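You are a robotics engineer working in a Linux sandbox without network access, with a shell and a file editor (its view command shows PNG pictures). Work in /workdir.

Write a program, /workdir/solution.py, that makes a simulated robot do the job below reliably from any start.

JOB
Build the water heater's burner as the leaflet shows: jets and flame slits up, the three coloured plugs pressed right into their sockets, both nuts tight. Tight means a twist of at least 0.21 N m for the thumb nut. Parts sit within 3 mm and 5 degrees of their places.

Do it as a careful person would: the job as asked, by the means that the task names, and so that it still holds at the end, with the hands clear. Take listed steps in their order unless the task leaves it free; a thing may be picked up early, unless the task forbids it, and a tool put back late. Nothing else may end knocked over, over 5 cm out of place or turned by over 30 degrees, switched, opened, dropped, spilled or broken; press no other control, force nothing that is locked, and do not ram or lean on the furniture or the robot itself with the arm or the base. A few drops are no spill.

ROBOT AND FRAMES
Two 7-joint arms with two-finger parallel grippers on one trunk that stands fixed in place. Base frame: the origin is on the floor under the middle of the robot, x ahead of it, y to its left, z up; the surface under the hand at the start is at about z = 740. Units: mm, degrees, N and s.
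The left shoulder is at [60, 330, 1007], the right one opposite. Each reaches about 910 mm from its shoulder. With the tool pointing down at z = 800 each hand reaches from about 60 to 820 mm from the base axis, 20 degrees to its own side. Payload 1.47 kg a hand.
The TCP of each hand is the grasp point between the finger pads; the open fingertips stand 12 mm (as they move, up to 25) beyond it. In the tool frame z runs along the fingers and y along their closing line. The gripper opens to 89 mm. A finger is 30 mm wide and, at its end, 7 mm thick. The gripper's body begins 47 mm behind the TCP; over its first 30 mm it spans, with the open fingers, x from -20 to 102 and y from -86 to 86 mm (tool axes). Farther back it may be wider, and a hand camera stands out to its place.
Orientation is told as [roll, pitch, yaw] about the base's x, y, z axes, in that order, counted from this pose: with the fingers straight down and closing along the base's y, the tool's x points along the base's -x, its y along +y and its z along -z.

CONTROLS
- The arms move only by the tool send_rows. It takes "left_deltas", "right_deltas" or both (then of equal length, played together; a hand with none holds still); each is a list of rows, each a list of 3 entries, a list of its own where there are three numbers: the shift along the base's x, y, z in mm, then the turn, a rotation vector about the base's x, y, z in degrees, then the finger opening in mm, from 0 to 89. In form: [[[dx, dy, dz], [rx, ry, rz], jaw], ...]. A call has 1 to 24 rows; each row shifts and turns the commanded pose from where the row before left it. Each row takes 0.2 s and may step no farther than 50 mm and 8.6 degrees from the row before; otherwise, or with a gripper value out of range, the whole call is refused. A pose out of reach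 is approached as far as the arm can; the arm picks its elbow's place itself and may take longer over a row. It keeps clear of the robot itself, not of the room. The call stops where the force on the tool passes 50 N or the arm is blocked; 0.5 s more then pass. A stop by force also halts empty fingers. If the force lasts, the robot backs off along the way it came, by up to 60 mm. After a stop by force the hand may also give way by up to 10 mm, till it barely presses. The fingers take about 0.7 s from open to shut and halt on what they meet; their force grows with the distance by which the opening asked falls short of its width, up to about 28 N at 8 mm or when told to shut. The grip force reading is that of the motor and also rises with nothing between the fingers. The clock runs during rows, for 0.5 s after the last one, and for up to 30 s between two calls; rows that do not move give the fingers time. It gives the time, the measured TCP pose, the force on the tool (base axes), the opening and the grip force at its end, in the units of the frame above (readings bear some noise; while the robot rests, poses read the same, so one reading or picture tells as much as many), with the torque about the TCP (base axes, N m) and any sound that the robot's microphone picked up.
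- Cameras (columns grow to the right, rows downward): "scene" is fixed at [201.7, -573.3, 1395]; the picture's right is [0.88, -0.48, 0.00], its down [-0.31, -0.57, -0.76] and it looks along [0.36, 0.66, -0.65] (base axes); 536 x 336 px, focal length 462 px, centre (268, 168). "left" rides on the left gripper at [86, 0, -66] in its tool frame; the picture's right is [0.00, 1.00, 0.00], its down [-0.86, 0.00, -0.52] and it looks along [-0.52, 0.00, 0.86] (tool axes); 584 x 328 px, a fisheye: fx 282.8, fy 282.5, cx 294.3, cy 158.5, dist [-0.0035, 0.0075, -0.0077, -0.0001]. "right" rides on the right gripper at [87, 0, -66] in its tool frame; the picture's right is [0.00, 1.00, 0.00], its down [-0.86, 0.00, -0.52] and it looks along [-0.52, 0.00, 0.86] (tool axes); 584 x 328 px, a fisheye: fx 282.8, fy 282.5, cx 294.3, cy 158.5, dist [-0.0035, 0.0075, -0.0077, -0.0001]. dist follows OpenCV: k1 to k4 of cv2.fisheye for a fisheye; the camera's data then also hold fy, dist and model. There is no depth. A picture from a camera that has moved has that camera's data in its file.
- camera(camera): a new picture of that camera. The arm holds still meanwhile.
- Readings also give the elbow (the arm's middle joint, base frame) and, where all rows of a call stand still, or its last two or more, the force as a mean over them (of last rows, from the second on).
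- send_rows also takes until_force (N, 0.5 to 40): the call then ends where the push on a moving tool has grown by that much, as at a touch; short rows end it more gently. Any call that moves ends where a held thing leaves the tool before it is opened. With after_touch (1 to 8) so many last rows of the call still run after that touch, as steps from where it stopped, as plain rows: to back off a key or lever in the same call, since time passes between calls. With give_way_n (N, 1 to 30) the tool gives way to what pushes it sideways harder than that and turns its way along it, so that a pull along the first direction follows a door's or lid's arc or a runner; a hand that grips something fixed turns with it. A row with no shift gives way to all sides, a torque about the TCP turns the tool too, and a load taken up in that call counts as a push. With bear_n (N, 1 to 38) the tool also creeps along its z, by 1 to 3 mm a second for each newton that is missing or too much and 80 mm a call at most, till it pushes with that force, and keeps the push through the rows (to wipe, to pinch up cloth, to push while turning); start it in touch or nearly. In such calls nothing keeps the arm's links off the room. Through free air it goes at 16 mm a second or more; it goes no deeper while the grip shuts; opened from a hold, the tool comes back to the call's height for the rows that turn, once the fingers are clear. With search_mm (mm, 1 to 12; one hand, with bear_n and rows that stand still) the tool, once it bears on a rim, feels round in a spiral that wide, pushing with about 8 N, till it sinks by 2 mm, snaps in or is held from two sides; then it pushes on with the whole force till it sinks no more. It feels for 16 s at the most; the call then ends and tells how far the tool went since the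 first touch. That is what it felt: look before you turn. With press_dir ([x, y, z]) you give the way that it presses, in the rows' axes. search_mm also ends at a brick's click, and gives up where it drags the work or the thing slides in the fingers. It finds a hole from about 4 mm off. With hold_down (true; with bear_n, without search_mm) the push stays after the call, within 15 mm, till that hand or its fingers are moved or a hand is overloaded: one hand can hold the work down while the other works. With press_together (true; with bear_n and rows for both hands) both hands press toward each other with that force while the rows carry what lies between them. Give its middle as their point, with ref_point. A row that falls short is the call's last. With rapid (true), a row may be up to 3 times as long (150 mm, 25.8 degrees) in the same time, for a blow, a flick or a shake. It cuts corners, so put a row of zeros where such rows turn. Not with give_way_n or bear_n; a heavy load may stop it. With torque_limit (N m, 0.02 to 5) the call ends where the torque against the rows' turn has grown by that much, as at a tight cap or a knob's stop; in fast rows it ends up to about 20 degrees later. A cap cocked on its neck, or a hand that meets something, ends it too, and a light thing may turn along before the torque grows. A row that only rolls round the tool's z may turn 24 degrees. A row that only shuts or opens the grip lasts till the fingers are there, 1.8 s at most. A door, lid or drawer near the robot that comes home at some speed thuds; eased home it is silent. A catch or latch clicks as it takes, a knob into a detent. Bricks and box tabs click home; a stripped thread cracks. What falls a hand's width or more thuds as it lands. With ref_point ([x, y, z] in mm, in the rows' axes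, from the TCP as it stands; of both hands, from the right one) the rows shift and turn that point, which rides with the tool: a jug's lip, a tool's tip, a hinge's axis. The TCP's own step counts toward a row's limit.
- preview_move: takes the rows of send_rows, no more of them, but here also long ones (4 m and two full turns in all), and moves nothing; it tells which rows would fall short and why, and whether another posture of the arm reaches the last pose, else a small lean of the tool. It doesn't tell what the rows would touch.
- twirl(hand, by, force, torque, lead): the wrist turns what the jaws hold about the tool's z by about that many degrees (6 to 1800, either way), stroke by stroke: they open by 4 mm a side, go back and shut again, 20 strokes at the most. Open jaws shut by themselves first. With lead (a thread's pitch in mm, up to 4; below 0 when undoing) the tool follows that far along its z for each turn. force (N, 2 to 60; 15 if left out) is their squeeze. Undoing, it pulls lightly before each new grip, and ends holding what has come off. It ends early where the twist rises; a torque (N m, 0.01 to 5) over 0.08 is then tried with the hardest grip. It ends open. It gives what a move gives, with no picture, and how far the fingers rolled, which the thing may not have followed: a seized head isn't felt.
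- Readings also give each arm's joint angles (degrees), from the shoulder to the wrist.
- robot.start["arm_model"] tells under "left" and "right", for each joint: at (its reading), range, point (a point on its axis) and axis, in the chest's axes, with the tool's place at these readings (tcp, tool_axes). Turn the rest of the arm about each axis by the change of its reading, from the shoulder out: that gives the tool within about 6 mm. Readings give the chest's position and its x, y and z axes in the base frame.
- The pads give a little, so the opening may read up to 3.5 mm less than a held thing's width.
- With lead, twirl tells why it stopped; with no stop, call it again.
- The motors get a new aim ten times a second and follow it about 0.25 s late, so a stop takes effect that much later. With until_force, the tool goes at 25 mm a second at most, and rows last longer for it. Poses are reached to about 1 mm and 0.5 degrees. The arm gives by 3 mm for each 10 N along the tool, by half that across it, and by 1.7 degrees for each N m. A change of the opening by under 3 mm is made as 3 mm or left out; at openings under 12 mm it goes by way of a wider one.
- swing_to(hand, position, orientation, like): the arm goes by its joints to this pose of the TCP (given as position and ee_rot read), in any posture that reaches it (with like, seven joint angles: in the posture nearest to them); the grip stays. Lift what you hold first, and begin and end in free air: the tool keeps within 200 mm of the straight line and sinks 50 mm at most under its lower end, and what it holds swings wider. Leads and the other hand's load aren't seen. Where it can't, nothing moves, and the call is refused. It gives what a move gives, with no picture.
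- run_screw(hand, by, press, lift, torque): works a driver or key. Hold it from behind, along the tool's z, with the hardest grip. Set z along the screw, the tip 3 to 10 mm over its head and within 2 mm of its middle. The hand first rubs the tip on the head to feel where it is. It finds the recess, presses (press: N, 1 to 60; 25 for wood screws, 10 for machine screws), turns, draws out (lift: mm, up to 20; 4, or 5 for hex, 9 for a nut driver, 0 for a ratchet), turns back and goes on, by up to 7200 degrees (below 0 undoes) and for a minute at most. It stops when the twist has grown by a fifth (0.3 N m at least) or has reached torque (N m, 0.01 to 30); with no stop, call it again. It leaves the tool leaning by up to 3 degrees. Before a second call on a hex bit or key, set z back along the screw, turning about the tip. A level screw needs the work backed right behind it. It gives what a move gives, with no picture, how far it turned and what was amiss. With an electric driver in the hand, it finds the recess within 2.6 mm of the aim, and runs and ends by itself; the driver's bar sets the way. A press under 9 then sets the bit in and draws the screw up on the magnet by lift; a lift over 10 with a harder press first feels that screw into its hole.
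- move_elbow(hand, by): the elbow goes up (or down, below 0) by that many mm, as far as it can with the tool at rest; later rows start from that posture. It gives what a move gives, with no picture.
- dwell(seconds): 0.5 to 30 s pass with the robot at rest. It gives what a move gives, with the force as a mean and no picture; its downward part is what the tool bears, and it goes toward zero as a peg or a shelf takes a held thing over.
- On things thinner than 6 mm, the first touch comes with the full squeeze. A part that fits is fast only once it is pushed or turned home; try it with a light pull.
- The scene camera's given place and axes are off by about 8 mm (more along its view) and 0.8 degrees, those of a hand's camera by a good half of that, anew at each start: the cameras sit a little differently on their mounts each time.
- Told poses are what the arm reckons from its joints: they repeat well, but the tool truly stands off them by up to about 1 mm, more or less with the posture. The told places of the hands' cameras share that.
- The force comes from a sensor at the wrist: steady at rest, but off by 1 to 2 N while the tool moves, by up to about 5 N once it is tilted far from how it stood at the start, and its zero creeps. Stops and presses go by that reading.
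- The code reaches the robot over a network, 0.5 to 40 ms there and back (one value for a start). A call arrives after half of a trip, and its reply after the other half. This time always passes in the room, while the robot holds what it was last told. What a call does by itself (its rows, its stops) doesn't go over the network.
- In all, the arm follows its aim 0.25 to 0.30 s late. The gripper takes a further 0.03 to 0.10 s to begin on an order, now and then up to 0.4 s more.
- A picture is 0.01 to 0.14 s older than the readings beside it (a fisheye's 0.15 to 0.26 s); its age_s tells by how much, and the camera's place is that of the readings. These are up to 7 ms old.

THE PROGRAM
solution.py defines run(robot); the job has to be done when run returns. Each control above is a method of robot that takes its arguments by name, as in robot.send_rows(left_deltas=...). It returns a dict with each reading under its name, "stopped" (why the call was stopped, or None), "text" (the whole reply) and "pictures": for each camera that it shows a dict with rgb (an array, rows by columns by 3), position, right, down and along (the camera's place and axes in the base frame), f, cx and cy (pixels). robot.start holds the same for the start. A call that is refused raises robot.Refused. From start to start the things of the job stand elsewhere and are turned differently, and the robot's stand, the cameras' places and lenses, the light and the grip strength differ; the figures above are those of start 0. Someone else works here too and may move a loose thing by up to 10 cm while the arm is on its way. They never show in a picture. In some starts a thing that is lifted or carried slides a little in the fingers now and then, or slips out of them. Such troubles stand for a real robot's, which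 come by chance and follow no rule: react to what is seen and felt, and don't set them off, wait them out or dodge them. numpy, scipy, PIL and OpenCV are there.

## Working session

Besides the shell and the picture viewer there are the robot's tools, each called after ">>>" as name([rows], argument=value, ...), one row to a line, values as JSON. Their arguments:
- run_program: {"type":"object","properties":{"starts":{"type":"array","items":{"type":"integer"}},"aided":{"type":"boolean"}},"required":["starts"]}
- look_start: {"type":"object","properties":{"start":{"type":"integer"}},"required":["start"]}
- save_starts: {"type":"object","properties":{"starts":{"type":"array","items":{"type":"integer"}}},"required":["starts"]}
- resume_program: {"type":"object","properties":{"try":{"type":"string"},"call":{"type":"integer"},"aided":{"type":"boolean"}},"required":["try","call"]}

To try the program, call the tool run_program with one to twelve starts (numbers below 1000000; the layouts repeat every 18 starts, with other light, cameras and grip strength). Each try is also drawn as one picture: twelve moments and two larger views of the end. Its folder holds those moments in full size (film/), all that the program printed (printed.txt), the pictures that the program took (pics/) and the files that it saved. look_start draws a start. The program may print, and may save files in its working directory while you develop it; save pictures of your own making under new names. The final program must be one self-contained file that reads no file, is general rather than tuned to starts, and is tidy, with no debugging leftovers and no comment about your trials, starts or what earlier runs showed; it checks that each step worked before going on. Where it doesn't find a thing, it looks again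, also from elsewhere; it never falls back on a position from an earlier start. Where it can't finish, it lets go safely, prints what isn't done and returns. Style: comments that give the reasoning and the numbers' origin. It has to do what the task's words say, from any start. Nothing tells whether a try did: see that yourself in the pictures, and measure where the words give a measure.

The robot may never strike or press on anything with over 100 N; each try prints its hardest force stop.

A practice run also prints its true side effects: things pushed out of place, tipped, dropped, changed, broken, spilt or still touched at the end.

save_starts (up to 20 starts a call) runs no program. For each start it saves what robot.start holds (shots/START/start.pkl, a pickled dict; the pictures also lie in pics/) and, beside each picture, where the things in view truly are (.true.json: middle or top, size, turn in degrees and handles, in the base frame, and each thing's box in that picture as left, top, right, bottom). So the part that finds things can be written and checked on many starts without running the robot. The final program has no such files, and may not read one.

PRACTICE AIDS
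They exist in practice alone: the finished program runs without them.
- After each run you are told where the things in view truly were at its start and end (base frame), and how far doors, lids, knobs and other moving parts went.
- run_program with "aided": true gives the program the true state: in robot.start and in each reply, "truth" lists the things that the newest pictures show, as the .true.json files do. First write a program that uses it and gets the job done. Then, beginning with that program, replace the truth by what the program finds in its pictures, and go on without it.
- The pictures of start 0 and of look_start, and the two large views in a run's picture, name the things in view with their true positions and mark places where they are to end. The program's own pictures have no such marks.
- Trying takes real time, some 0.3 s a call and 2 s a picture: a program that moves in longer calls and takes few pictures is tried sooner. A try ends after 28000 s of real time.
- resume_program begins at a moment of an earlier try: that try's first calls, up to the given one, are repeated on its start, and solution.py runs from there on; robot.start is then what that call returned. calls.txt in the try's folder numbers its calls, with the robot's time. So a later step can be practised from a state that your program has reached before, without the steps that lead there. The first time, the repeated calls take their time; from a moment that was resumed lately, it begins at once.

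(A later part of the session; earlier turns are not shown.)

```bash
cd /workdir && cat src/d_find.py src/d_lost.py src/e_map.py
```

```text
# ---------------------------------------------------------------------------------------------
# Finding things: outlines and colours are matched in a plan view, then checked in the pictures.
# ---------------------------------------------------------------------------------------------

# Middle and spread of each colour's tint (see View.tint), measured on the parts.
COLOURS = {"brass": ((0.35, -0.8, -0.2), (0.2, 0.25, 0.8)), "red": ((1.0, -0.13, -0.4), (0.3, 0.2, 0.6)),
           "blue": ((-0.27, 0.47, -0.4), (0.2, 0.17, 0.5)), "white": ((0.14, -0.1, 0.3), (0.09, 0.08, 0.3)),
           "dark": ((0.11, -0.05, -0.85), (0.1, 0.1, 0.4)), "table": ((0, 0, 0), (0.08, 0.06, 0.7)),
           "steel": ((0.16, -0.11, -0.4), (0.08, 0.06, 0.9)), "wood": ((0.33, -0.41, -0.1), (0.1, 0.12, 0.5)),
           "sky": ((-0.45, 0.38, -0.35), (0.2, 0.15, 0.5))}


def likeness(tint, colour):
    middle, spread = COLOURS[colour]
    return np.exp(-0.5 * np.sum(((tint - middle) / spread) ** 2, -1))


class Kind:
    """A sort of thing. `rests` are the ways it can lie, each a pose over its spot on the table and
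    the height of the outline that it shows from above; it is laid down in the first. `paint` gives points of known colour;
    `yaws` is the range of turns in which it looks different."""

    def __init__(self, name, shape, rests, paint, yaws=(0, 180)):
        self.name, self.shape, self.rests, self.paint, self.yaws = name, shape, rests, paint, yaws


def dots(a, b, count=9):
    return np.linspace(a, b, count)


def plug_kind(colour):
    paint = {colour: dots((0, 0, 4), (0, 0, 18)), "brass": dots((0, 0, -12), (0, 0, -4)),
             "table": box((0,), (-10, 10), (-14, -8, 30, 36, 42))}
    # It lies on its body, or tipped by 13 degrees over the body's shoulder, on the end of its tip.
    rests = [(shift(5.5) @ turn(1, 90 + tip) @ shift(-BODY, 0, -20.5), BODY + tip / 10) for tip in (0, 13)]
    return Kind(colour, PLUGS[colour], rests, paint, (0, 360))


LEAFLETS = Kind("leaflet", BOARD, [(shift(), 1)], {
    "white": dots((-205, 4, 6), (205, 4, 6), 40),
    "table": np.r_[dots((-200, -8, 0), (200, -8, 0)), box((-228, -218, 218, 228), (0, 4), (0,))]}, (-105, -75))
FRAMES = Kind("frame", FRAME, [(shift(), 49)], {
    colour: circle(x, SOCKET_Y, SOCKET_TOP, 8, 8) for colour, (x, _) in SOCKETS.items()}, (0, 360))
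MANIFOLDS = Kind("manifold", MANIFOLD, [(shift(), 18)], {"brass": dots((-90, 0, 18), (90, 0, 18), 40)})
BARS = Kind("bar", BAR, [(shift(), 55), (shift(z=8), 63)], {"steel": box(range(-50, 51, 5), (-4, 4), (55,))})
STRAPS = Kind("strap", STRAP, [(shift(), 9), (shift(z=12), 21)], {"dark": dots((-105, 0, 9), (105, 0, 9), 40)})
NUTS = Kind("nut", NUT, [(shift(), 14)], {"brass": circle(0, 0, 14, 9)}, (0, 1))
BLOCKS = Kind("block", Shape([box((-58, 58), (-20, 20), (0, 23))]), [(shift(), 23)],
              {"wood": box(range(-50, 51, 10), (-14, 14), (23,))})
RACKS = Kind("rack", Shape([box((-48, 48), (-40, 40), (0, 8))] + [box(xs, (-40, 40), (8, 22)) for xs in (
    (-48, -41), (-27, -7), (7, 27), (41, 48))]), [(shift(), 22)], {"wood": box((-17, 17), range(-35, 36, 7), (22,))})
RESTS = Kind("rest", Shape([box((-72, 72), (-8, 8), (0, 3))] + [box((s * 72, s * 88), (-20, 20), (0, 12)) for s in (-1, 1)]),
             [(shift(), 7)], {"wood": np.r_[dots((-65, 0, 3), (65, 0, 3)), box((-80, 80), (-15, 0, 15), (12,))]})
HOUSINGS = Kind("housing", Shape([rod(0, 0, 0, 106, 29)]), [(shift(), 106)], {"sky": circle(0, 0, 106, 22)}, (0, 1))
PLUG_KINDS = {colour: plug_kind(colour) for colour in SOCKETS}

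CELL = 2.0  # of a plan view; a pixel covers 1.5 mm from the survey's height
TOP = np.array([[320, -620], [960, 620]])  # the stretch of table that the hands reach


def plan_view(views, height, colours, area):
    """What the views agree on at one height: layers of edge direction and of each colour."""
    grid = np.stack(np.meshgrid(*map(np.arange, *area, (CELL, CELL)), [height], indexing="ij"), -1)[:, :, 0]
    layers = np.zeros(grid.shape[:2] + (2 + len(colours),), np.float32)
    total = np.full(grid.shape[:2], 0.02, np.float32)
    for view in views:
        eye = view.pose[:3, 3]
        reach = (eye[2] - height) * 1.3
        patch = tuple(slice(*np.clip((eye[i] + np.array([-reach, reach]) - area[0][i]) // CELL, 0, None).astype(int))
                      for i in (0, 1))
        if min(grid[patch].shape) < 3:
            continue
        pixels = view.project(grid[patch])
        # Steep views count most: they look past the neighbours.
        weight = view.covers(pixels) * np.exp(-3 * (norm(grid[patch][..., :2] - eye[:2]) / reach) ** 2)
        tone = sample(view.tone, pixels)
        gx, gy = np.gradient(tone, axis=(0, 1))
        xx, yy, xy = np.sum(gx * gx, -1), np.sum(gy * gy, -1), np.sum(gx * gy, -1)
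        tint = view.tint(255 * tone ** 2)
        strength = xx + yy + Edges.STEP ** 2
        layers[patch] += weight[..., None] * np.dstack(
            [(xx - yy) / strength, 2 * xy / strength] + [likeness(tint, colour) for colour in colours])
        total[patch] += weight
    return layers / total[..., None]


def likely_spots(kind, rest, level, views, area, count):
    """The best places of a thing in the plan view, as (score, pose)."""
    radius = norm(apply(rest, kind.shape.corners)[:, :2]).max()
    coarse = 1 if radius < 70 else 2  # big things need less detail
    layers = plan_view(views, TABLE + level, list(kind.paint), area)
    layers = cv2.blur(layers, (2 * coarse - 1,) * 2)[::coarse, ::coarse]
    cell, half = CELL * coarse, int(radius / CELL / coarse) + 2
    index = kind.shape.shown(apply(inv(rest), [0, 0, 5000]))
    index = index[abs(apply(rest, kind.shape.points[index])[:, 2] - level) < 8]
    best = np.full(layers.shape[:2], -1, np.float32)
    yaws = np.zeros_like(best)
    for yaw in np.arange(*kind.yaws, min(np.degrees(1.5 * cell / radius), 10)):
        pose = turn(2, yaw) @ rest
        tx, ty = (kind.shape.tangents[index] @ pose[:2, :3].T).T
        share = kind.shape.lengths[index] / np.sum(kind.shape.lengths[index] * (tx ** 2 + ty ** 2))
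        marks = [(kind.shape.points[index], share * value) for value in (ty ** 2 - tx ** 2, -2 * tx * ty)]
        marks += [(points, 0.7 / len(points) / len(kind.paint)) for points in kind.paint.values()]
        score = 0
        for layer, (points, value) in enumerate(marks):
            kernel = np.zeros((2 * half + 1,) * 2, np.float32)
            np.add.at(kernel, tuple((apply(pose, points)[:, :2] / cell + half).round().astype(int).T), value)
            score = score + cv2.filter2D(layers[..., layer], -1, kernel, borderType=cv2.BORDER_CONSTANT)
        yaws[score > best], best = yaw, np.maximum(best, score)
    peaks = np.argwhere(best == cv2.dilate(best, np.ones((9, 9), np.uint8)))
    peaks = peaks[np.argsort(-best[tuple(peaks.T)])[:count]]
    return [(best[i, j], shift(*(area[0] + cell * np.array([i, j])), TABLE) @ turn(2, yaws[i, j]) @ rest)
            for i, j in peaks]


def nearest(views, pose, count):
    return sorted(views, key=lambda view: norm(view.pose[:3, 3] - pose[:3, 3])
                  + 1000 * ~view.covers(view.project(pose[:3, 3])))[:count]


class Thing:
    def __init__(self, shape, pose, kind=None):
        self.shape, self.pose, self.kind = shape, pose, kind

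    def footprint(self):
        return cv2.convexHull(apply(self.pose, self.shape.corners)[:, :2].astype(np.float32))

    def overlaps(self, other):
        """Whether the two would have to stand in the same place."""
        a, b = self.footprint(), other.footprint()
        return cv2.intersectConvexConvex(a, b)[0] > 0.25 * min(cv2.contourArea(a), cv2.contourArea(b))


def colour_match(kind, pose, views):
    """How well the pictures show all of a thing's colours where they should be (0 to 1)."""
    product = 1.0
    for colour, points in kind.paint.items():
        pixels = [view.project(apply(pose, points)) for view in views]
        alike = [likeness(view.tint(sample(view.rgb, at[None])[0]), colour) * view.covers(at)
                 for view, at in zip(views, pixels)]
        product *= np.percentile(alike, 70, axis=0).mean()  # some views are blocked or dazzled
    return product ** (1 / len(kind.paint))


def find(kind, count, views, known=(), area=TOP):
    """Up to `count` things of a kind that are not among the known ones, the surest first."""
    tried = []
    for rest, level in kind.rests:
        spots = [(score, pose) for score, pose in likely_spots(kind, rest, level, views, area, 30 * count)
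                 if not any(Thing(kind.shape, pose).overlaps(other) for other in known)]
        for score, pose in spots[:2 * count + 3]:
            close = nearest(views, pose, 5)
            pose, match = fit(kind.shape, pose, close, widths=(3, 2, 1.3, 1))
            # From afar a part on its stand is hard to tell from one on the table, and is the likelier.
            belief = score * match * colour_match(kind, pose, close) * (1.3 if apply(rest, kind.shape.corners)[:, 2].min() > 4 else 1)
            tried.append((belief, Thing(kind.shape, pose, kind)))
    found = []
    for belief, thing in sorted(tried, key=lambda entry: -entry[0]):
        if belief > 0.2 and not any(thing.overlaps(other) for other in found):
            found.append(thing)
    return found[:count]


def look_closely(thing, views, others, sideways):
    """Fits a lying thing that may have rolled `sideways` or tipped a little; returns its pose and the match."""

    def foot(pose):
        return apply(pose, thing.shape.corners)[:, 2].min()

    tipped = [thing.pose @ inv(a) @ b for (a, _), (b, _) in itertools.permutations(thing.kind.rests, 2)]
    across = turn(2, heading(sideways))
    fits = []
    for pose, x, y in itertools.product([thing.pose] + [p for p in tipped if abs(foot(p) - foot(thing.pose)) < 1],
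                                        range(-12, 13, 4), (0, -4, 4)):
        seen, match = fit(thing.shape, shift(*apply(across, [x, y, 0])) @ pose, views, (3, 3, 0.7, 0, 0, 4),
                          others=others, widths=(4, 2, 1.3, 1))
        # Bare metal mirrors its surroundings, so colour only has a say. The height is better known than seen.
        fits.append((shift(z=(pose - seen)[2, 3]) @ seen, match * (1 + colour_match(thing.kind, seen, views)) / 2))
    return max(fits, key=lambda result: result[1])


# ---------------------------------------------------------------------------------------------
# Finding a part that has fallen: it may lie any way up, aslant, and on top of other things.
# ---------------------------------------------------------------------------------------------


def standing(shape, turned):
    """The rest in which a shape that is turned so stands with its middle over its spot."""
    rest = turned @ shift(*-shape.middle)
    return shift(z=-apply(rest, shape.corners)[:, 2].min()) @ rest


def fallen(kind, shape, paint, *ways):
    """A kind with more rests than its usual ones; each is given by a turn and its outline's height."""
    return Kind(kind.name, shape, kind.rests + [(standing(shape, turned), level) for turned, level in ways], paint, (0, 360))


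ON_SIDE, ON_END, ON_HEAD = turn(0, 90), turn(1, 90), turn(0, 180)
FALLEN = {MANIFOLDS: fallen(MANIFOLDS, MANIFOLD, {"brass": dots((-90, 0, 9), (90, 0, 9), 40)}, (ON_SIDE, 15)),
          BARS: fallen(BARS, BEADED_BAR, {"steel": box(range(-45, 46, 10), (-3, 3), (12, 27, 42))}, (ON_SIDE, 12)),
          STRAPS: fallen(STRAPS, STRAP, {"dark": dots((-105, 0, 4), (105, 0, 4), 40)}, (ON_SIDE, 22)),
          NUTS: fallen(NUTS, NUT, {"brass": circle(0, 0, 9, 9)}, (ON_HEAD, 10), (ON_END, 20)),
          **{kind: fallen(kind, kind.shape, {k: kind.paint[k] for k in (colour, "brass")}) for colour, kind in PLUG_KINDS.items()}}
# Ways to set a fit off anew, about the part's middle: small and large nudges, tilts, and rolls about its length.
JOLTS = [jolt for nudges in (2 * qmc.Halton(6, scramble=False).random(37)[1:] - 1).reshape(3, 12, 6) for jolt in (
    *(nudge(six * (9, 9, 9, 22, 22, 22) / (1 + 2 * (n % 2))) for n, six in enumerate(nudges)),
    *turn(1, [-35, 35]), *turn(0, [90, 270, 180]))]


def unexplained(view, known):
    """A copy of a view that is blind to the edges of the known things."""
    drawn = np.zeros(view.free.shape, np.uint8)
    for thing in known:
        index = thing.shape.shown(apply(inv(thing.pose), view.pose[:3, 3]))
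        half = thing.shape.tangents[index] * thing.shape.lengths[index, None] / 2
        ends = view.project(apply(thing.pose, thing.shape.points[index, None] + [[-1], [1]] * half[:, None]))
        cv2.polylines(drawn, ends.round().astype(np.int32), False, 1, 2)
    view = copy.copy(view)
    view.free = view.free & (drawn == 0)
    return view


def beside(pose, things):
    """The things that could hide or bear a part at a pose."""
    return [t for t in things if t.shape.outside(apply(inv(t.pose), pose[None, :3, 3])).min() < 130]


def perch(shape, pose, known):
    """How far a shape is from lying on something: by how much it floats, or is sunk into things."""

    def height(points):
        return min([points[:, 2].min() - TABLE] + [t.shape.outside(apply(inv(t.pose), points)).min() for t in known])

    pierced = min([0] + [shape.outside(apply(inv(pose) @ t.pose, t.shape.points)).min() for t in known])
    core = min(height(apply(pose, (shape.points + 2 * shape.middle) / 3)), 0)
    return abs(height(apply(pose, shape.points))) - pierced - 4 * core


def belief_in(kind, pose, views, known):
    """Fits a fallen part freely; returns its pose and how well that accounts for the pictures."""
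    pose, match = fit(kind.shape, pose, views, (4, 4, 4, 6, 6, 6), shift(*apply(pose, kind.shape.middle)), known, (4, 2.5, 1.5, 1))
    if pose[2, 2] < -0.7 and kind.shape is not NUT:  # only a nut comes to rest on its head
        return pose, 0.0
    level = 1 if abs(pose[2, :3]).max() > 0.998 or kind.name in SOCKETS else 0.8  # most falls end flat, within 3.6 degrees
    return pose, level * match * np.sqrt(colour_match(kind, pose, views)) / (1 + (perch(kind.shape, pose, known) / 9) ** 2)


def jolted(kind, pose, views, known, jolts=JOLTS):
    """The best of many fits, each of which starts a little off the best so far."""
    best, middle = belief_in(kind, pose, views, known), shift(*kind.shape.middle)
    for jolt in jolts:
        best = max(best, belief_in(kind, best[0] @ middle @ jolt @ inv(middle), views, known), key=lambda result: result[1])
    return best


def likely_falls(kind, views, known, lost, guesses):
    """A few poses in which a part may lie that was lost at a point, the likeliest first. It is sought on
    the whole table, and near that point also at each height up to the strap's."""
    area = np.clip(lost[:2] + [[-220], [220]], *TOP)
    blind = [unexplained(view, known) for view in views]
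    spots = [spot for (rest, level), raised in itertools.product(kind.rests, range(0, 100, 9))
             for spot in likely_spots(kind, shift(z=raised) @ rest, level + raised, blind, area if raised else TOP, 12)
             if perch(kind.shape, spot[1], beside(spot[1], known)) < 14]
    poses = guesses + [pose for _, pose in sorted(spots, key=lambda spot: -spot[0])[:50]]
    for jolts, count in (([], 10), (JOLTS[:17], 4)):
        fits = [jolted(kind, pose, nearest(views, pose, 6), beside(pose, known), jolts) for pose in poses]
        poses = []
        for pose, _ in sorted(fits, key=lambda result: -result[1] / (1 + (norm(result[0][:2, 3] - lost[:2]) / 300) ** 2)):
            if len(poses) < count and all(norm(apply(pose - other, kind.shape.middle)) > 10 for other in poses):
                poses.append(pose)
    return poses


def settled(kind, pose):
    """A pose put in terms of the rest that it is nearest to, and right into that rest if it is
    within the error of a fit. Round parts look alike at any turn about their axis, the others at a half turn."""
    spins = turn(2, np.arange(0, 360, 5 if kind.shape is NUT or kind.name in SOCKETS else 180))
    choices = []
    for spin, (rest, _) in itertools.product(spins, kind.rests):
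        flat = turn(2, heading((pose @ spin @ inv(rest))[:, 0])) @ rest
        flat = shift(*(apply(pose, kind.shape.middle) - apply(flat, kind.shape.middle))[:2], TABLE) @ flat
        choices.append((norm(apply(pose @ spin - flat, kind.shape.corners)).max(), -(pose @ spin)[2, :3] @ rest[2, :3], pose @ spin, flat))
    off, _, _, flat = min(choices, key=lambda choice: choice[0])
    return flat if off < 3.5 else min(choices, key=lambda choice: choice[1])[2]


# ---------------------------------------------------------------------------------------------
# Everything else on the table, as boxes to keep clear of.
# ---------------------------------------------------------------------------------------------

GRID, TALLEST = 3.0, 180.0  # the map's cell; apart from the leaflets, nothing is taller than the cruet's handle
COLUMNS = np.stack(np.meshgrid(*map(np.arange, *TOP, (GRID, GRID)), [TABLE], indexing="ij"), -1)[:, :, 0]
PARTS = {STRAPS: 1, MANIFOLDS: 1, NUTS: 2, BARS: 6, **dict.fromkeys(PLUG_KINDS.values(), 1)}
# What a raised part hides of its stand: a bar's share of its rack, and the strap's rest.
STANDS = {BARS: Shape([box((-40, 40), (-17, 17), (0, 22))]), STRAPS: RESTS.shape}


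def backdrop(view, leaflets):
    """Mask of the pixels that show the bare table or a leaflet's paper."""
    red, blue, light = np.moveaxis(view.tint(255 * view.tone ** 2), -1, 0)
    # Grey things are at least 0.15 warmer than the table, the blue filter housings 0.5 colder.
    mask = (red - blue < 0.09) & (red - blue > -0.25) & (abs(red + blue) < 0.15) & (light > -0.8)
    board = np.zeros(mask.shape, np.uint8)
    for leaflet in leaflets:
        face = np.linspace(dots((-208, 0, 1), (208, 0, 1), 30), dots((-208, 150, 265), (208, 150, 265), 30), 30)
        rim = np.r_[face[0], face[:, -1], face[-1, ::-1], face[::-1, 0]]
        if apply(inv(leaflet.pose), view.pose[:3, 3]) @ [0, -267, 150] > 0:  # seen from its front
            cv2.fillPoly(board, [view.project(apply(leaflet.pose, rim)).round().astype(np.int32)], 1)
    return (mask | (board > 0) & (abs(red - blue - 0.2) < 0.15) & (light > -0.4)) & view.free


def clutter(views, known):
    """Boxes round whatever hides the table and is not a known thing.

    A point is free if two cameras look through it at the backdrop; the rest counts as solid."""
    masks = [backdrop(view, [t for t in known if t.kind is LEAFLETS]) for view in views]

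    def solid(points):
        votes = 0
        for view, mask in zip(views, masks):
            column, row = np.clip(view.project(points).round(), 0, view.size - 1).astype(int).T
            votes = votes + mask[row, column]
        return votes < 2

    taken = solid(COLUMNS.reshape(-1, 3) + [0, 0, 3 * GRID]).reshape(COLUMNS.shape[:2]).astype(np.uint8)
    for thing in known:
        rim = ((thing.footprint()[:, 0] - TOP[0]) / GRID).round().astype(np.int32)[:, ::-1].copy()
        cv2.fillConvexPoly(taken, rim, 0)
        cv2.polylines(taken, [rim], True, 0, 7)  # and the shadow at its foot
    cells = np.argwhere(cv2.morphologyEx(taken, cv2.MORPH_OPEN, np.ones((4, 4), np.uint8)))
    points = COLUMNS[tuple(cells.T)]
    heights = np.max([level * solid(points + [0, 0, level]) for level in np.arange(TALLEST, 0, -3 * GRID)], 0)
    tiles = (cells // 15) @ [1000, 1]
    boxes = []
    for tile in np.unique(tiles):
        low, high = points[tiles == tile].min(0) - GRID, points[tiles == tile].max(0) + GRID
        top = TABLE + np.percentile(heights[tiles == tile], 80) + 3 * GRID
        boxes.append(box((low[0], high[0]), (low[1], high[1]), (TABLE, top)))
    return [Thing(Shape(boxes, step=200.0), shift())] if boxes else []


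def find_leaflets(views):
    leaflets = find(LEAFLETS, 3, views, area=TOP + [[250, -330], [50, 330]])
    for leaflet in leaflets:
        leaflet.shape = LEAFLET
    return leaflets


def take_stock(views, known, missing):
    """Everything on the table: the known things, the parts that were found, and the things to keep clear of."""
    things = list(known)
    for kind, count in [(HOUSINGS, 3), *missing.items(), (BLOCKS, 1)]:
        things += find(kind, count, views, things) if count else []
    for kind, count in ((RACKS, 2), (RESTS, 1)):
        things += find(kind, count, views, [thing for thing in things if thing.kind not in PARTS])
    for thing in list(things):
        if thing.kind in STANDS and abs(thing.pose[2, 3] - TABLE - thing.kind.rests[1][0][2, 3]) < 0.1:
            things.append(Thing(STANDS[thing.kind], shift(z=TABLE - thing.pose[2, 3]) @ thing.pose))
    return things + clutter(views, things)
```

```bash
cd /workdir && cat src/f_arm.py src/g_plan.py
```

```text
# ---------------------------------------------------------------------------------------------
# The arms.
# ---------------------------------------------------------------------------------------------

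# The links at zero joint angles, as robot.start["arm_model"] gives them.
UPPER, FORE, WRIST = np.array([[52.5, 0, 293], [-77.5, 0, 342.5], [-76, 0, 247]])
OPEN = 89.0


class Mishap(Exception):
    """A try at a step has gone wrong."""


def shoulder(side):
    return np.array([60.0, 330.0 * side, 1007.0])


def posture(tool, side):
    """The easiest posture that reaches a pose, as (strain, last joint's angle, wrist, elbow), or None.

    The last joint's angle is tried in steps; the other six follow from it in closed form."""
    q7 = np.arange(-168, 169, 2.0)
    r6 = (tool @ turn(2, -q7 - 180))[:, :3, :3]
    wrist = tool[:3, 3] - r6 @ WRIST
    reach = np.einsum("nji,nj->ni", r6, wrist - shoulder(side))
    length, apart = norm(reach), norm(wrist - shoulder(-side))
    bend = (length ** 2 - UPPER @ UPPER - FORE @ FORE) / (2 * norm(UPPER) * norm(FORE))
    q4 = np.degrees(np.arccos(np.clip(bend, -1, 1))) + heading(UPPER[::-2]) - heading(FORE[::-2])
    span = turn(1, -q4)[:, :3, :3] @ UPPER + FORE
    sine = -reach[:, 1] / span[:, 0]
    q5 = np.degrees(np.arcsin(np.clip(sine, -1, 1)))
    q6 = np.degrees(np.arctan2(span[:, 0] * np.cos(np.radians(q5)), span[:, 2])
                    - np.arctan2(reach[:, 0], reach[:, 2]))
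    q6 = (q6 + 140) % 360 - 140
    r4 = r6 @ (turn(1, -q6) @ turn(2, -q5))[:, :3, :3]
    swivel = np.degrees(np.arcsin(r4[:, 2, 1]))
    # The arm is straight at 649 mm; the wrist is singular at q6 = 0; the last joint ends at 175; within
    # 250 mm of the other shoulder the wrist meets the other arm. The strain rises steeply toward these.
    good = (length < 648) & (length > 250) & (abs(sine) < 1) & (q6 > 12) & (q6 < 165) & (abs(swivel) < 35) & (apart > 250)
    comfort = (swivel / 15) ** 2 + (q5 / 80) ** 2
    strain = (comfort + np.interp(length, (600, 640, 648), (0, 2, 12)) + np.interp(abs(q7), (140, 156, 166), (0, 1.6, 12))
              + np.interp(q6, (12, 16, 30), (8, 1.4, 0)) + np.interp(apart, (250, 290, 330), (12, 2, 0)))
    best = np.argmin(np.where(good, comfort + length / 20, np.inf))
    if not good[best] or abs(q7[best]) > 166:
        return None
    return strain[best], q7[best], wrist[best], wrist[best] - r4[best] @ FORE


def lean_and_yaw(tool):
    """An orientation as a yaw about the vertical, followed by the least lean (a rotation vector)."""
    axis = np.cross([0, 0, -1.0], tool[:3, 2])
    lean = axis / (norm(axis) + 1e-12) * heading([-tool[2, 2], norm(axis)])
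    return lean, heading((nudge(np.r_[0, 0, 0, -lean]) @ tool @ DOWN)[:3, 0])


def line(start, goal, side, step=40.0):
    """Poses along a straight line, in steps that fit into rows.

    The last joint cannot pass the yaw at which the camera points to the shoulder, so a wide
    turn goes the way round that avoids it."""
    (lean0, yaw0), (lean1, yaw1) = lean_and_yaw(start), lean_and_yaw(goal)
    sweep = (yaw1 - yaw0 + 180) % 360 - 180
    if abs(sweep) > 12:
        bearing0, bearing1 = (heading(apply(t, [0, 0, -WRIST[2]]) - shoulder(side)) for t in (start, goal))
        sweep = bearing1 + (yaw1 - bearing1) % 360 - bearing0 - (yaw0 - bearing0) % 360
    way = goal[:3, 3] - start[:3, 3]
    count = max(1, int(np.ceil(max(norm(way) / step, (norm(lean1 - lean0) + abs(sweep)) / 7))))
    return [nudge(np.r_[start[:3, 3] + t * way, lean0 + t * (lean1 - lean0)]) @ turn(2, yaw0 + t * sweep) @ DOWN
            for t in np.arange(1, count + 1) / count]


class Arm:
    def __init__(self, robot, name):
        self.robot, self.name, self.side = robot, name, 1 if name == "left" else -1
        self.camera = Camera()
        self.jaw = OPEN
        self.held = self.taken = None  # the part in the fingers, in tool axes: as last seen and as taken
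        self.heard = ""
        self.read(robot.start)
        self.unloaded = self.force  # the force reading in free air

    def read(self, reply):
        self.tool = shift(*reply[self.name + "_position"])
        self.tool[:3, :3] = Rotation.from_euler("xyz", reply[self.name + "_ee_rot"], degrees=True).as_matrix()
        self.tool = self.tool @ DOWN
        self.force = np.array(reply[self.name + "_ft_force"], float)
        self.width = reply[self.name + "_grip_width"]
        self.joints = np.array(reply[self.name + "_joint angles"], float)
        self.stopped = reply["stopped"] or ("out of reach" if "out of reach" in reply["text"] else None)
        self.heard += "".join(line for line in reply["text"].split("\n") if line.startswith("heard"))

    def follow(self, poses, **options):
        """Sends rows through the poses. They count from the measured pose, so no error adds up."""
        for first in range(0, len(poses), 24):
            batch = poses[first:first + 24]
            rows = [[(b[:3, 3] - a[:3, 3]).tolist(), rotvec(b @ inv(a)).tolist(), float(self.jaw)]
                    for a, b in zip([self.tool] + batch, batch)]
            self.read(self.robot.send_rows(**{self.name + "_deltas": rows}, **options))
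            if self.stopped:
                break
        return not self.stopped

    def go(self, goal, step=40.0, **options):
        return self.follow(line(self.tool, goal, self.side, step), **options)

    def rest(self, rows=2, **options):
        return self.follow([self.tool] * rows, **options)

    def settle(self, goal):
        """Gets closer to a pose than one move does. The arm ignores steps under a millimetre, so each
        correction goes by way of a point 3 mm higher; half of each error is chance and is left alone."""
        for _ in range(5):
            error = (self.tool - goal)[:2, 3]
            if norm(error) < 0.35:
                break
            self.follow([shift(*error * min(0.5, 0.4 / norm(error)), z) @ goal for z in (3, 1.5, 0)])

    def press(self, newtons):
        """Pushes straight down with a force, and gives way to what pushes sideways. With no force it
        takes a push back, so that the arm does not spring when the fingers let go."""
        for _ in range(8):
            excess = self.force - self.unloaded - [0, 0, newtons]
            if norm(excess) < 3:
                break
            # The arm gives by 0.3 mm a newton along the tool and by half of that across; the pads add to it.
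            way = 0.18 * (excess + self.tool[:3, 2] * (self.tool[:3, 2] @ excess))
            self.follow([shift(*share * way) @ self.tool for share in (1 / 3, 2 / 3, 1, 1)])

    def roll_to(self, angle):
        """Turns the last joint to an angle; the left arm's counts the other way round."""
        sweep = self.side * (self.joints[6] - angle)
        self.follow([self.tool @ turn(2, a) for a in np.linspace(0, sweep, int(abs(sweep) / 8) + 2)[1:]])

    def grip(self, opening):
        self.jaw = opening
        self.rest(3)

    def unwind(self, goal):
        """Move by move the shoulder's first and third joints wind against each other, toward their ends.
        This swings the arm to a pose near its shoulder, in the plain posture that it has there."""
        plain = [-self.side * float(heading(goal[:3, 3] - shoulder(self.side))), -35, 0, 127, 0, 89, 0]
        if abs(self.joints - plain)[[0, 2]].max() > 30 or max(gap(self.tool, goal)) > 6:
            angles = Rotation.from_matrix((goal @ DOWN)[:3, :3]).as_euler("xyz", degrees=True)
            try:
                self.read(self.robot.swing_to(hand=self.name, position=goal[:3, 3].tolist(),
                                              orientation=angles.tolist(), like=plain))
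            except self.robot.Refused as refusal:
                raise Mishap("the arm cannot be drawn back") from refusal

    def twirl(self, by):
        """Turns a nut on its stud (M6, 1 mm a turn); returns by how much, and whether it came tight.
        The task asks for 0.21 N m; 0.3 leaves room for the error of the reading. Undoing takes more."""
        force, torque = (20, 0.3) if by > 0 else (60, 1.0)
        reply = self.robot.twirl(hand=self.name, by=by, force=force, torque=torque, lead=float(np.sign(by)))
        self.read(reply)
        return abs(reply["fingers rolled"]), "rose to the torque" in reply["text"]

    def look(self):
        self.rest(1)  # a picture is up to 0.26 s old, so the hand has to be still for that long
        self.unloaded = self.force
        picture = self.robot.camera(camera=self.name)["pictures"][self.name]
        return View(picture, self.camera, self.tool, self.width)


# ---------------------------------------------------------------------------------------------
# Planning: clearance, grasps, and ways through the air.
# ---------------------------------------------------------------------------------------------

# The hand behind the fingers, in tool axes: body, motor, camera on its bracket, and wrist.
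HAND = np.array([np.r_[box((-22, 34), (-52, 52), (-47,)), box((-38, 38), (-52, 52), (-160,))],
                 box((-58, -30), (-20, 20), (-122, -82)),
                 [(x, y, z) for x, z in ((98, -63), (113, -86), (84, -102), (69, -81)) for y in (-17, 17)],
                 [(x, y, z) for x, z in ((75, -88), (84, -100), (34, -128), (34, -112)) for y in (-10, 10)],
                 box((-40, 40), (-40, 40), (-290, -160))])
HAND_AXES = np.array([(1, 0, 0), (0, 1, 0), (0, 0, 1), (0, 1, 1), (0, -1, 1), (4, 0, 3), (-3, 0, 4), (-7, 0, 1)], float)
CUBE = box(*[(-45, 45)] * 3)  # a piece of the forearm
MARGINS = np.array([0, 0, 1, 2] * 2 + [4] * len(HAND) + [10] * 3)  # the farther from the fingertips, the less sure
ROOMY = 12.0  # more clearance than this is no better


def separation(solids, axes, way, things):
    """For each convex solid, its least distance from the things as it moves along `way`.

    Convex solids are at least as far apart as the gap between their shadows on any axis."""
    least = np.full(len(solids), 2 * ROOMY)
    ends = np.concatenate([solids, solids + way], 1)
    low, high = ends.min((0, 1)) - 2 * ROOMY, ends.max((0, 1)) + 2 * ROOMY
    for thing in things:
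        corners, own = apply(thing.pose, thing.shape.corners), thing.pose[:3, :3].T
        if (corners.min(0) < high).all() and (corners.max(0) > low).all():
            crossed = np.cross(np.r_[axes[:3], [UP]][:, None], np.r_[own, axes[:3]]).reshape(-1, 3)
            tried = np.r_[axes, thing.shape.axes @ own, crossed[norm(crossed) > 0.05]]
            tried /= norm(tried)[:, None]
            a, b, first = ends @ tried.T, corners @ tried.T, thing.shape.first_corner
            gaps = np.maximum(a.min(1)[:, None] - np.maximum.reduceat(b, first),
                              np.minimum.reduceat(b, first) - a.max(1)[:, None])
            least = np.minimum(least, gaps.max(2).min(1))
    return least


def clearance(tool, side, opening, things, way=np.zeros(3)):
    """How much room the arm has at a pose and along a way from it, and its posture (None if out of reach)."""
    reached = posture(tool, side)
    if reached is None:
        return -np.inf, None
    wrist, elbow = reached[2:]
    forearm = [CUBE @ tool[:3, :3].T + wrist + share * (elbow - wrist) for share in (0, 0.25, 0.5)]
    solids = np.r_[apply(tool, np.r_[finger_solids(opening), HAND]), forearm]
    room = solids[..., 2].min(1) - TABLE
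    room[(MARGINS == 0) & (room > 0.7)] = ROOMY  # the table's height is well known: fingertips may come close
    room = np.minimum(room, separation(solids, HAND_AXES @ tool[:3, :3].T, way, things))
    return min((room - MARGINS).min(), ROOMY), reached


def pinch(width, low, top, along=0.0, yaw=0.0, pitch=0.0, roll=0.0):
    """The tool's pose for a part that lies along x on z = 0. The fingers reach down to `low`; what
    they have below `top` is centred `along` the part, counted toward the camera."""
    tool = turn(0, roll) @ turn(1, pitch) @ DOWN
    tip = fingertip(width)
    pads = apply(tool, box(np.arange(-15, 16, 2), (0,), np.arange(tip, tip - 40, -2)))
    lift = low - pads[:, 2].min()
    x, y, _ = pads[pads[:, 2] + lift < top].mean(0)
    return turn(2, yaw) @ shift(-along - x, -y, lift) @ tool


class Grasp:
    """A way to hold a part. `tool` is the tool's pose in the part's axes as it is taken, `held` once the pads
    have squared it, and `laid` as it is laid down, which is in the rest `stage` of its STAGES.
    `fits` is whether it can be put into the burner like this."""

    def __init__(self, tool, width, cost, fits=False, held=None, laid=None, stage=0, slack=8.0):
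        self.tool, self.width, self.cost, self.fits, self.stage = tool, width, cost, fits, stage
        self.held = tool if held is None else held
        self.laid = self.held if laid is None else laid
        self.opening = width + slack


def across(width, low, top, alongs, cost=0.0, rolls=(0,)):
    """Grasps across a long part; the first of `alongs` is the best. A roll about the part's length
    takes it by a diagonal, which reaches farther; that is undone to lay it down."""
    return [Grasp(pinch(width, low, top, along, yaw, pitch, roll), width,
                  cost + abs(along - alongs[0]) / 20 + abs(pitch) / 12 + abs(roll) / 15, not roll,
                  pinch(width, max(low, 1.5), top, along, yaw, pitch))
            for along in alongs for pitch in PITCHES for yaw in (0, 180) for roll in rolls]


def plug_grasps(colour):
    """A lying plug has to be stood up, so a grasp that fits leans over its tip by 40 degrees or more;
    with the camera on the upper side it also shows the pin."""
    back = inv(PLUG_KINDS[colour].rests[0][0])
    grasps = []
    for yaw, pitch, along in itertools.product((0, 180), range(-60, 61, 10), (0, -4, 4)):
        tool = back @ shift(-2) @ pinch(2 * BODY, 1.2, 13, along, yaw, pitch)
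        lean = np.degrees(np.arccos(-tool[2, 2]))  # from upright, once the plug stands
        cost = abs(along) / 4 + (abs(lean - 40) / 20 + (yaw > 0) if lean < 52 else abs(pitch) / 20)
        grasps.append(Grasp(tool, 2 * BODY, cost, lean < 52))
    return grasps


def prying_grasps(colour, count=20000):
    """For a plug in a tight place, many more grasps: a little askew on its body, on its pin or
    its tip alone, or end to end. Each reaches as deep past the plug's axis as the table allows."""
    lying = PLUG_KINDS[colour].rests[0][0]
    pin, _, tip = (np.ptp(solid[:, 0]) for solid in PLUGS[colour].solids)
    grasps = []
    for n, (a, b, c, d, e) in enumerate(2 * qmc.Halton(5, scramble=False).random(count) - 1):
        # Width, point on the plug's axis, point on the pads, yaw, roll, shift to one finger, and cost.
        width, along, spot, yaw, roll, aside, cost = [
            (2 * BODY, 10 + 8 * a, 12 * e, 12 * d, 13 * c, 0, 1), (2 * BODY, 10 + 8 * a, 12 * e, 0, 13 * c, 1.5 * d, 1),
            (pin, -12 + a, 12 * e, 0, 13 * c, 0, 4), (tip, 40 + 3 * a, 12 * e, 0, 13 * c, 0, 3 + 6 / tip),
            (60, 15.4, 12 * e, 90, 0, 2 * d, 4)][n % 7 % 5]
        tool = (shift(*apply(lying, [0, 0, along])) @ turn(2, yaw + 180 * (n // 7 % 2)) @ turn(0, roll) @ turn(1, 50 * b)
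                @ DOWN @ shift(-spot, aside, -fingertip(width)))
        bite = (apply(tool, [finger_solids(width), finger_solids(width + 6)])[..., 2].min() - 1) / -tool[2, 2]
        tool = inv(lying) @ tool @ shift(z=bite)
        body = apply(inv(tool), PLUGS[colour].solids[1])[:, 0]
        if bite > 2.5 and (width >= 2 * BODY or max(body.min(), -body.max()) > 16):  # a grasp on a thin end misses the body
            grasps.append(Grasp(tool, width, cost + 20 / min(bite, 15 - abs(spot)) ** 2 + abs(b) + abs(d), slack=6))
    return grasps


def side_grasps(shape, width, top, alongs):
    """For a long part that has fallen on its side. It cannot be rolled upright with a finger under it, so a grasp
    that leans far over one end stands it on the other; the rest only take it out of a tight place."""
    back, grasps = inv(standing(shape, ON_SIDE)), []
    for along, yaw, pitch in itertools.product(alongs, (0, 180), (0, -20, 20, -40, 45, 50, 55)):
        tool = back @ pinch(width, 1.2, top, along, yaw, pitch)
        if abs(pitch) < 40:
            grasps.append(Grasp(tool, width, abs(along) / 20 + abs(pitch) / 12, stage=2))
        else:  # told from the side that makes the end under the hand the upper one
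            held = turn(2, 180 * (tool[0, 2] < 0)) @ tool
            grasps.append(Grasp(tool, width, abs(along) / 20 + (pitch != 50), held=held, stage=1))
    return grasps


def nut_turns(now, then, spins, stage):
    """Grasps that turn a nut by a quarter, from one rest to another. Each corner of the fingertips just clears the
    table in one of the two; for a better hold the nut is let go 2 mm over the table."""
    grasps = []
    for pitch, yaw in itertools.product((55, 50, 45, -35, -40), (0, 180)):
        tool = inv(now) @ pinch(28, 1, 14, 0, yaw, pitch)
        if (then @ tool)[2, 2] < 0:
            tool = shift(*then[2, :3] * (-1 - apply(then @ tool, finger_solids(28))[..., 2].min())) @ tool
            grasps += [Grasp(turn(2, spin) @ tool, 28, abs(pitch - 55) / 30, held=tool, laid=shift(*2 * then[2, :3]) @ tool, stage=stage)
                       for spin in spins]
    return grasps


def strap_rolls():
    """A strap on its edge is leant over by 40 degrees, twice what tips it, and sinks flat as the hand leaves."""
    tools = [inv(standing(STRAP, ON_SIDE)) @ pinch(9, 12, 22, 0, yaw, pitch) for yaw in (0, 180) for pitch in PITCHES]
    return [Grasp(tool, 9, 3, laid=shift(y=-11) @ turn(0, 50) @ shift(y=11) @ tool) for tool in tools]


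PITCHES = (0, -15, 15, -30, 30, -45, 45)
# The rests through which a fallen part is turned upright, last first.
STAGES = {kind: [kind.rests[0][0]] + [standing(kind.shape, turned) for turned in {
    MANIFOLDS: (ON_END, ON_SIDE), BARS: (ON_END, ON_SIDE), NUTS: (ON_END, ON_HEAD)}.get(kind, ())] for kind in PARTS}
UPRIGHT, ON_RIM, UPTURNED = STAGES[NUTS]
# The manifold and the strap are taken off centre, so that the camera sees one end. Fingertips go
# 12 mm down a bar, where they still fit between two, and stay above the underside of strap and nuts.
GRASPS = {MANIFOLDS: (across(18, 6, 18, (15, 0, 30, -15, 45, -30, -45)) + across(18, 10, 18, (15, 0, 30), 1)
                      + across(19, 8, 18, (0, 20, -20), 1, (-8, 8)) + across(24, 6, 18, (0,), 3, (-20, 20))
                      + side_grasps(MANIFOLD, 26, 17, (-15, 15, -45, 45))),
          BARS: across(12, 42, 55, (0, 10, -10, 20, -20, 30, -30)) + side_grasps(BAR, 55, 12, (0, -15, 15, -30, 30)),
          STRAPS: across(22, 1.5, 9, (40, 20, 0)) + across(24, -0.5, 10, (0, 30, -30), 3, (-25, -18, 18, 25)) + strap_rolls(),
          NUTS: [grasp for yaw in range(0, 360, 15) for pitch in PITCHES for grasp in (
              Grasp(pinch(28, 3, 14, 0, yaw, pitch), 28, abs(pitch) / 12, pitch == 0),
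              Grasp(inv(UPTURNED) @ pinch(28, 1.2, 10, 0, yaw, pitch), 28, abs(pitch) / 12, stage=2))]
          + [Grasp(inv(ON_RIM) @ pinch(28, 6, 22, 2, yaw, pitch), 28, abs(pitch) / 12, stage=1) for yaw in (0,) for pitch in PITCHES]
          + nut_turns(UPTURNED, ON_RIM, range(0, 360, 15), 1) + nut_turns(ON_RIM, UPRIGHT, (0,), 0),
          **{kind: plug_grasps(colour) for colour, kind in PLUG_KINDS.items()}}
LIFT = 50.0  # how far the hand comes and goes straight
HANDLING = 6  # the cost of laying a part down and taking it again


def lift_way(tool):
    """The way up along which the fingers slide off a part."""
    way = UP - tool[2, 1] * tool[:3, 1]
    return LIFT * way / norm(way)


def stance_cost(tool, side, opening, things):
    """What speaks against coming down to a pose with the fingers this far open; inf if it cannot be.
    As a last resort the margins may be used up."""
    if tool[2, 2] > -0.45:  # the hand comes from above, leaning by 63 degrees at most
        return np.inf
    way = lift_way(tool)
    room, reached = clearance(tool, side, opening, things, way)
    lifted = posture(shift(*way) @ tool, side) if room > -2 else None
    if lifted is None:
        return np.inf
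    return 8 / max(room, 1) + 6 * max(1 - room, 0) + (reached[0] + lifted[0]) / 2


def view_cost(tool, side, opening, things):
    """What speaks against stopping at a pose for a picture."""
    room, reached = clearance(tool, side, opening, things)
    return ROOMY - room + reached[0] if reached else np.inf


def options(grasps, poses, things, misses):
    """All (cost, side, grasp, pose) with which a part at one of the poses can be held, the best first.
    `misses` are the (side, tool) that have gone wrong; whatever is like one of them costs more."""

    def cost(side, grasp, tool):
        alike = sum(side == hand and max(gap(tool, missed)) < 30 for hand, missed in misses)
        return grasp.cost + 3 * alike + stance_cost(tool, side, grasp.opening, things)

    tried = ((cost(side, grasp, pose @ grasp.tool), side, grasp, pose) for grasp in grasps for pose in poses for side in (1, -1))
    return sorted((option for option in tried if option[0] < np.inf), key=lambda option: option[0])


def free_spots(thing, rest, things):
    """Poses in which a part can be laid down in a rest, in the open: the roomiest and nearest first."""
    solid = np.zeros(COLUMNS.shape[:2], np.uint8)
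    for other in things:
        for corners in other.shape.solids:
            cells = ((apply(other.pose, corners)[:, 1::-1] - TOP[0, ::-1]) / GRID).astype(np.int32)
            cv2.fillConvexPoly(solid, cv2.convexHull(cells), 1)
    room = GRID * cv2.distanceTransform(1 - solid, cv2.DIST_L2, 5)
    spots = []
    for x, y, yaw in itertools.product(range(360, 741, 30), range(-330, 331, 30), range(0, 360, 30)):
        pose = shift(x, y, TABLE) @ turn(2, yaw) @ rest
        cells = ((apply(pose, thing.shape.points[::5])[:, :2] - TOP[0]) / GRID).astype(int)
        if cells[:, 0].min() > 5 and room[tuple(cells.T)].min() > 15:
            spots.append((min(room[tuple(cells.T)].min(), 60) - gap(pose, thing.pose)[0] / 25, pose))
    return [pose for _, pose in sorted(spots, key=lambda spot: -spot[0])]


def plan_move(thing, targets, things, misses):
    """How to take a part toward one of its target poses: (side, grasp, where to put it, whether that is a target),
    or None. Where no one grasp suits both ends, it is first laid down somewhere handier, or turned."""
    grasps = GRASPS[thing.kind]
    picks = options(grasps, [thing.pose], things, misses)
    if thing.kind.name in SOCKETS and (not picks or picks[0][0] > 5):
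        picks = options(grasps + prying_grasps(thing.kind.name), [thing.pose], things, misses)
    places = options([grasp for grasp in grasps if grasp.fits], targets, things, misses)
    direct = [(cost + more, side, grasp, target, True) for cost, side, grasp, _ in picks
              for more, other_side, other, target in places if other is grasp and other_side == side]
    best = min(direct, key=lambda plan: plan[0], default=(np.inf,))
    for stage, rest in enumerate(STAGES[thing.kind] if places else ()):
        takes = [pick for pick in picks if pick[2].stage == stage][:4]
        # What it costs from that rest on, for each hand and grasp that gets the part any further.
        onward = {(side, grasp): places[0][0] + grasp.cost + HANDLING * (grasp.stage + 1.5)
                  for grasp in grasps if grasp.stage < stage for side in (1, -1)}
        onward.update({(side, grasp): cost for cost, side, grasp, _ in places[::-1]})
        onward = sorted(((cost, side, grasp) for (side, grasp), cost in onward.items() if (rest @ grasp.tool)[2, 2] < -0.45),
                        key=lambda option: option[0])[:6 + 6 * stage]
        if takes and onward and takes[0][0] + HANDLING + onward[0][0] < best[0]:
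            for spot in free_spots(thing, rest, things)[:450:1 if stage else 3]:
                first, side, grasp = min(((cost + stance_cost(spot @ grasp.laid, side, grasp.opening, things), side, grasp)
                                          for cost, side, grasp, _ in takes), key=lambda option: option[0])
                if first + HANDLING + onward[0][0] < best[0]:
                    again = min(cost + stance_cost(spot @ other.tool, hand, other.opening, things) for cost, hand, other in onward)
                    best = min(best, (first + HANDLING + again, side, grasp, spot, False), key=lambda plan: plan[0])
    return best[1:] if best[0] < np.inf else None


def passable(poses, side, opening, things, load, least):
    """Whether the arm can follow the poses, with room for itself and its load (corners in tool axes)."""
    last = None
    for pose, following in zip(poses, poses[1:] + poses[-1:]):
        way = following[:3, 3] - pose[:3, 3]
        room, reached = clearance(pose, side, opening, things, way)
        if room < least or (last and abs(reached[1] - last[1]) > 60):
            return False
        if load is not None and separation(apply(pose, load)[None], pose[:3, :3].T, way, things)[0] < 2 * least:
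            return False
        last = reached
    return True


def plan_way(start, goal, side, opening, things, load=None):
    """Poses from start to goal: up, across and down, as low as is roomy. Where the far reach or a
    leaflet is in the way, the hand draws back toward the middle of its reach as it rises."""
    middle = np.array([450.0, 150.0 * side, 0.0])
    lowest = max(min(start[2, 3], goal[2, 3]), TABLE + 110)  # above the bars, wherever they have been put

    def leaving(pose, height, share):
        rise = max(height - pose[2, 3], 0)
        straight = next((z for z in np.arange(rise, 0, -15) if posture(shift(z=z + 10) @ pose, side)), 0)
        return [pose, shift(z=straight) @ pose, shift(*share * (middle - pose[:3, 3])[:2], rise) @ pose]

    def legs(corners):
        return [pose for a, b in zip(corners, corners[1:]) if max(gap(a, b)) > 0.1 for pose in line(a, b, side)]

    for rise, share in sorted(itertools.product(range(0, 241, 30), (0, 0.15, 0.3, 0.6, 1)), key=lambda t: t[0] + 200 * t[1]):
        out, back = (leaving(pose, lowest + rise, share) for pose in (start, goal))
        if (passable(out, side, opening, things, load, -1) and passable(back, side, opening, things, load, -1)
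                and passable([out[2]] + legs([out[2], back[2]]), side, opening, things, load, 7)):
            return legs(out + back[::-1])
    return None
```

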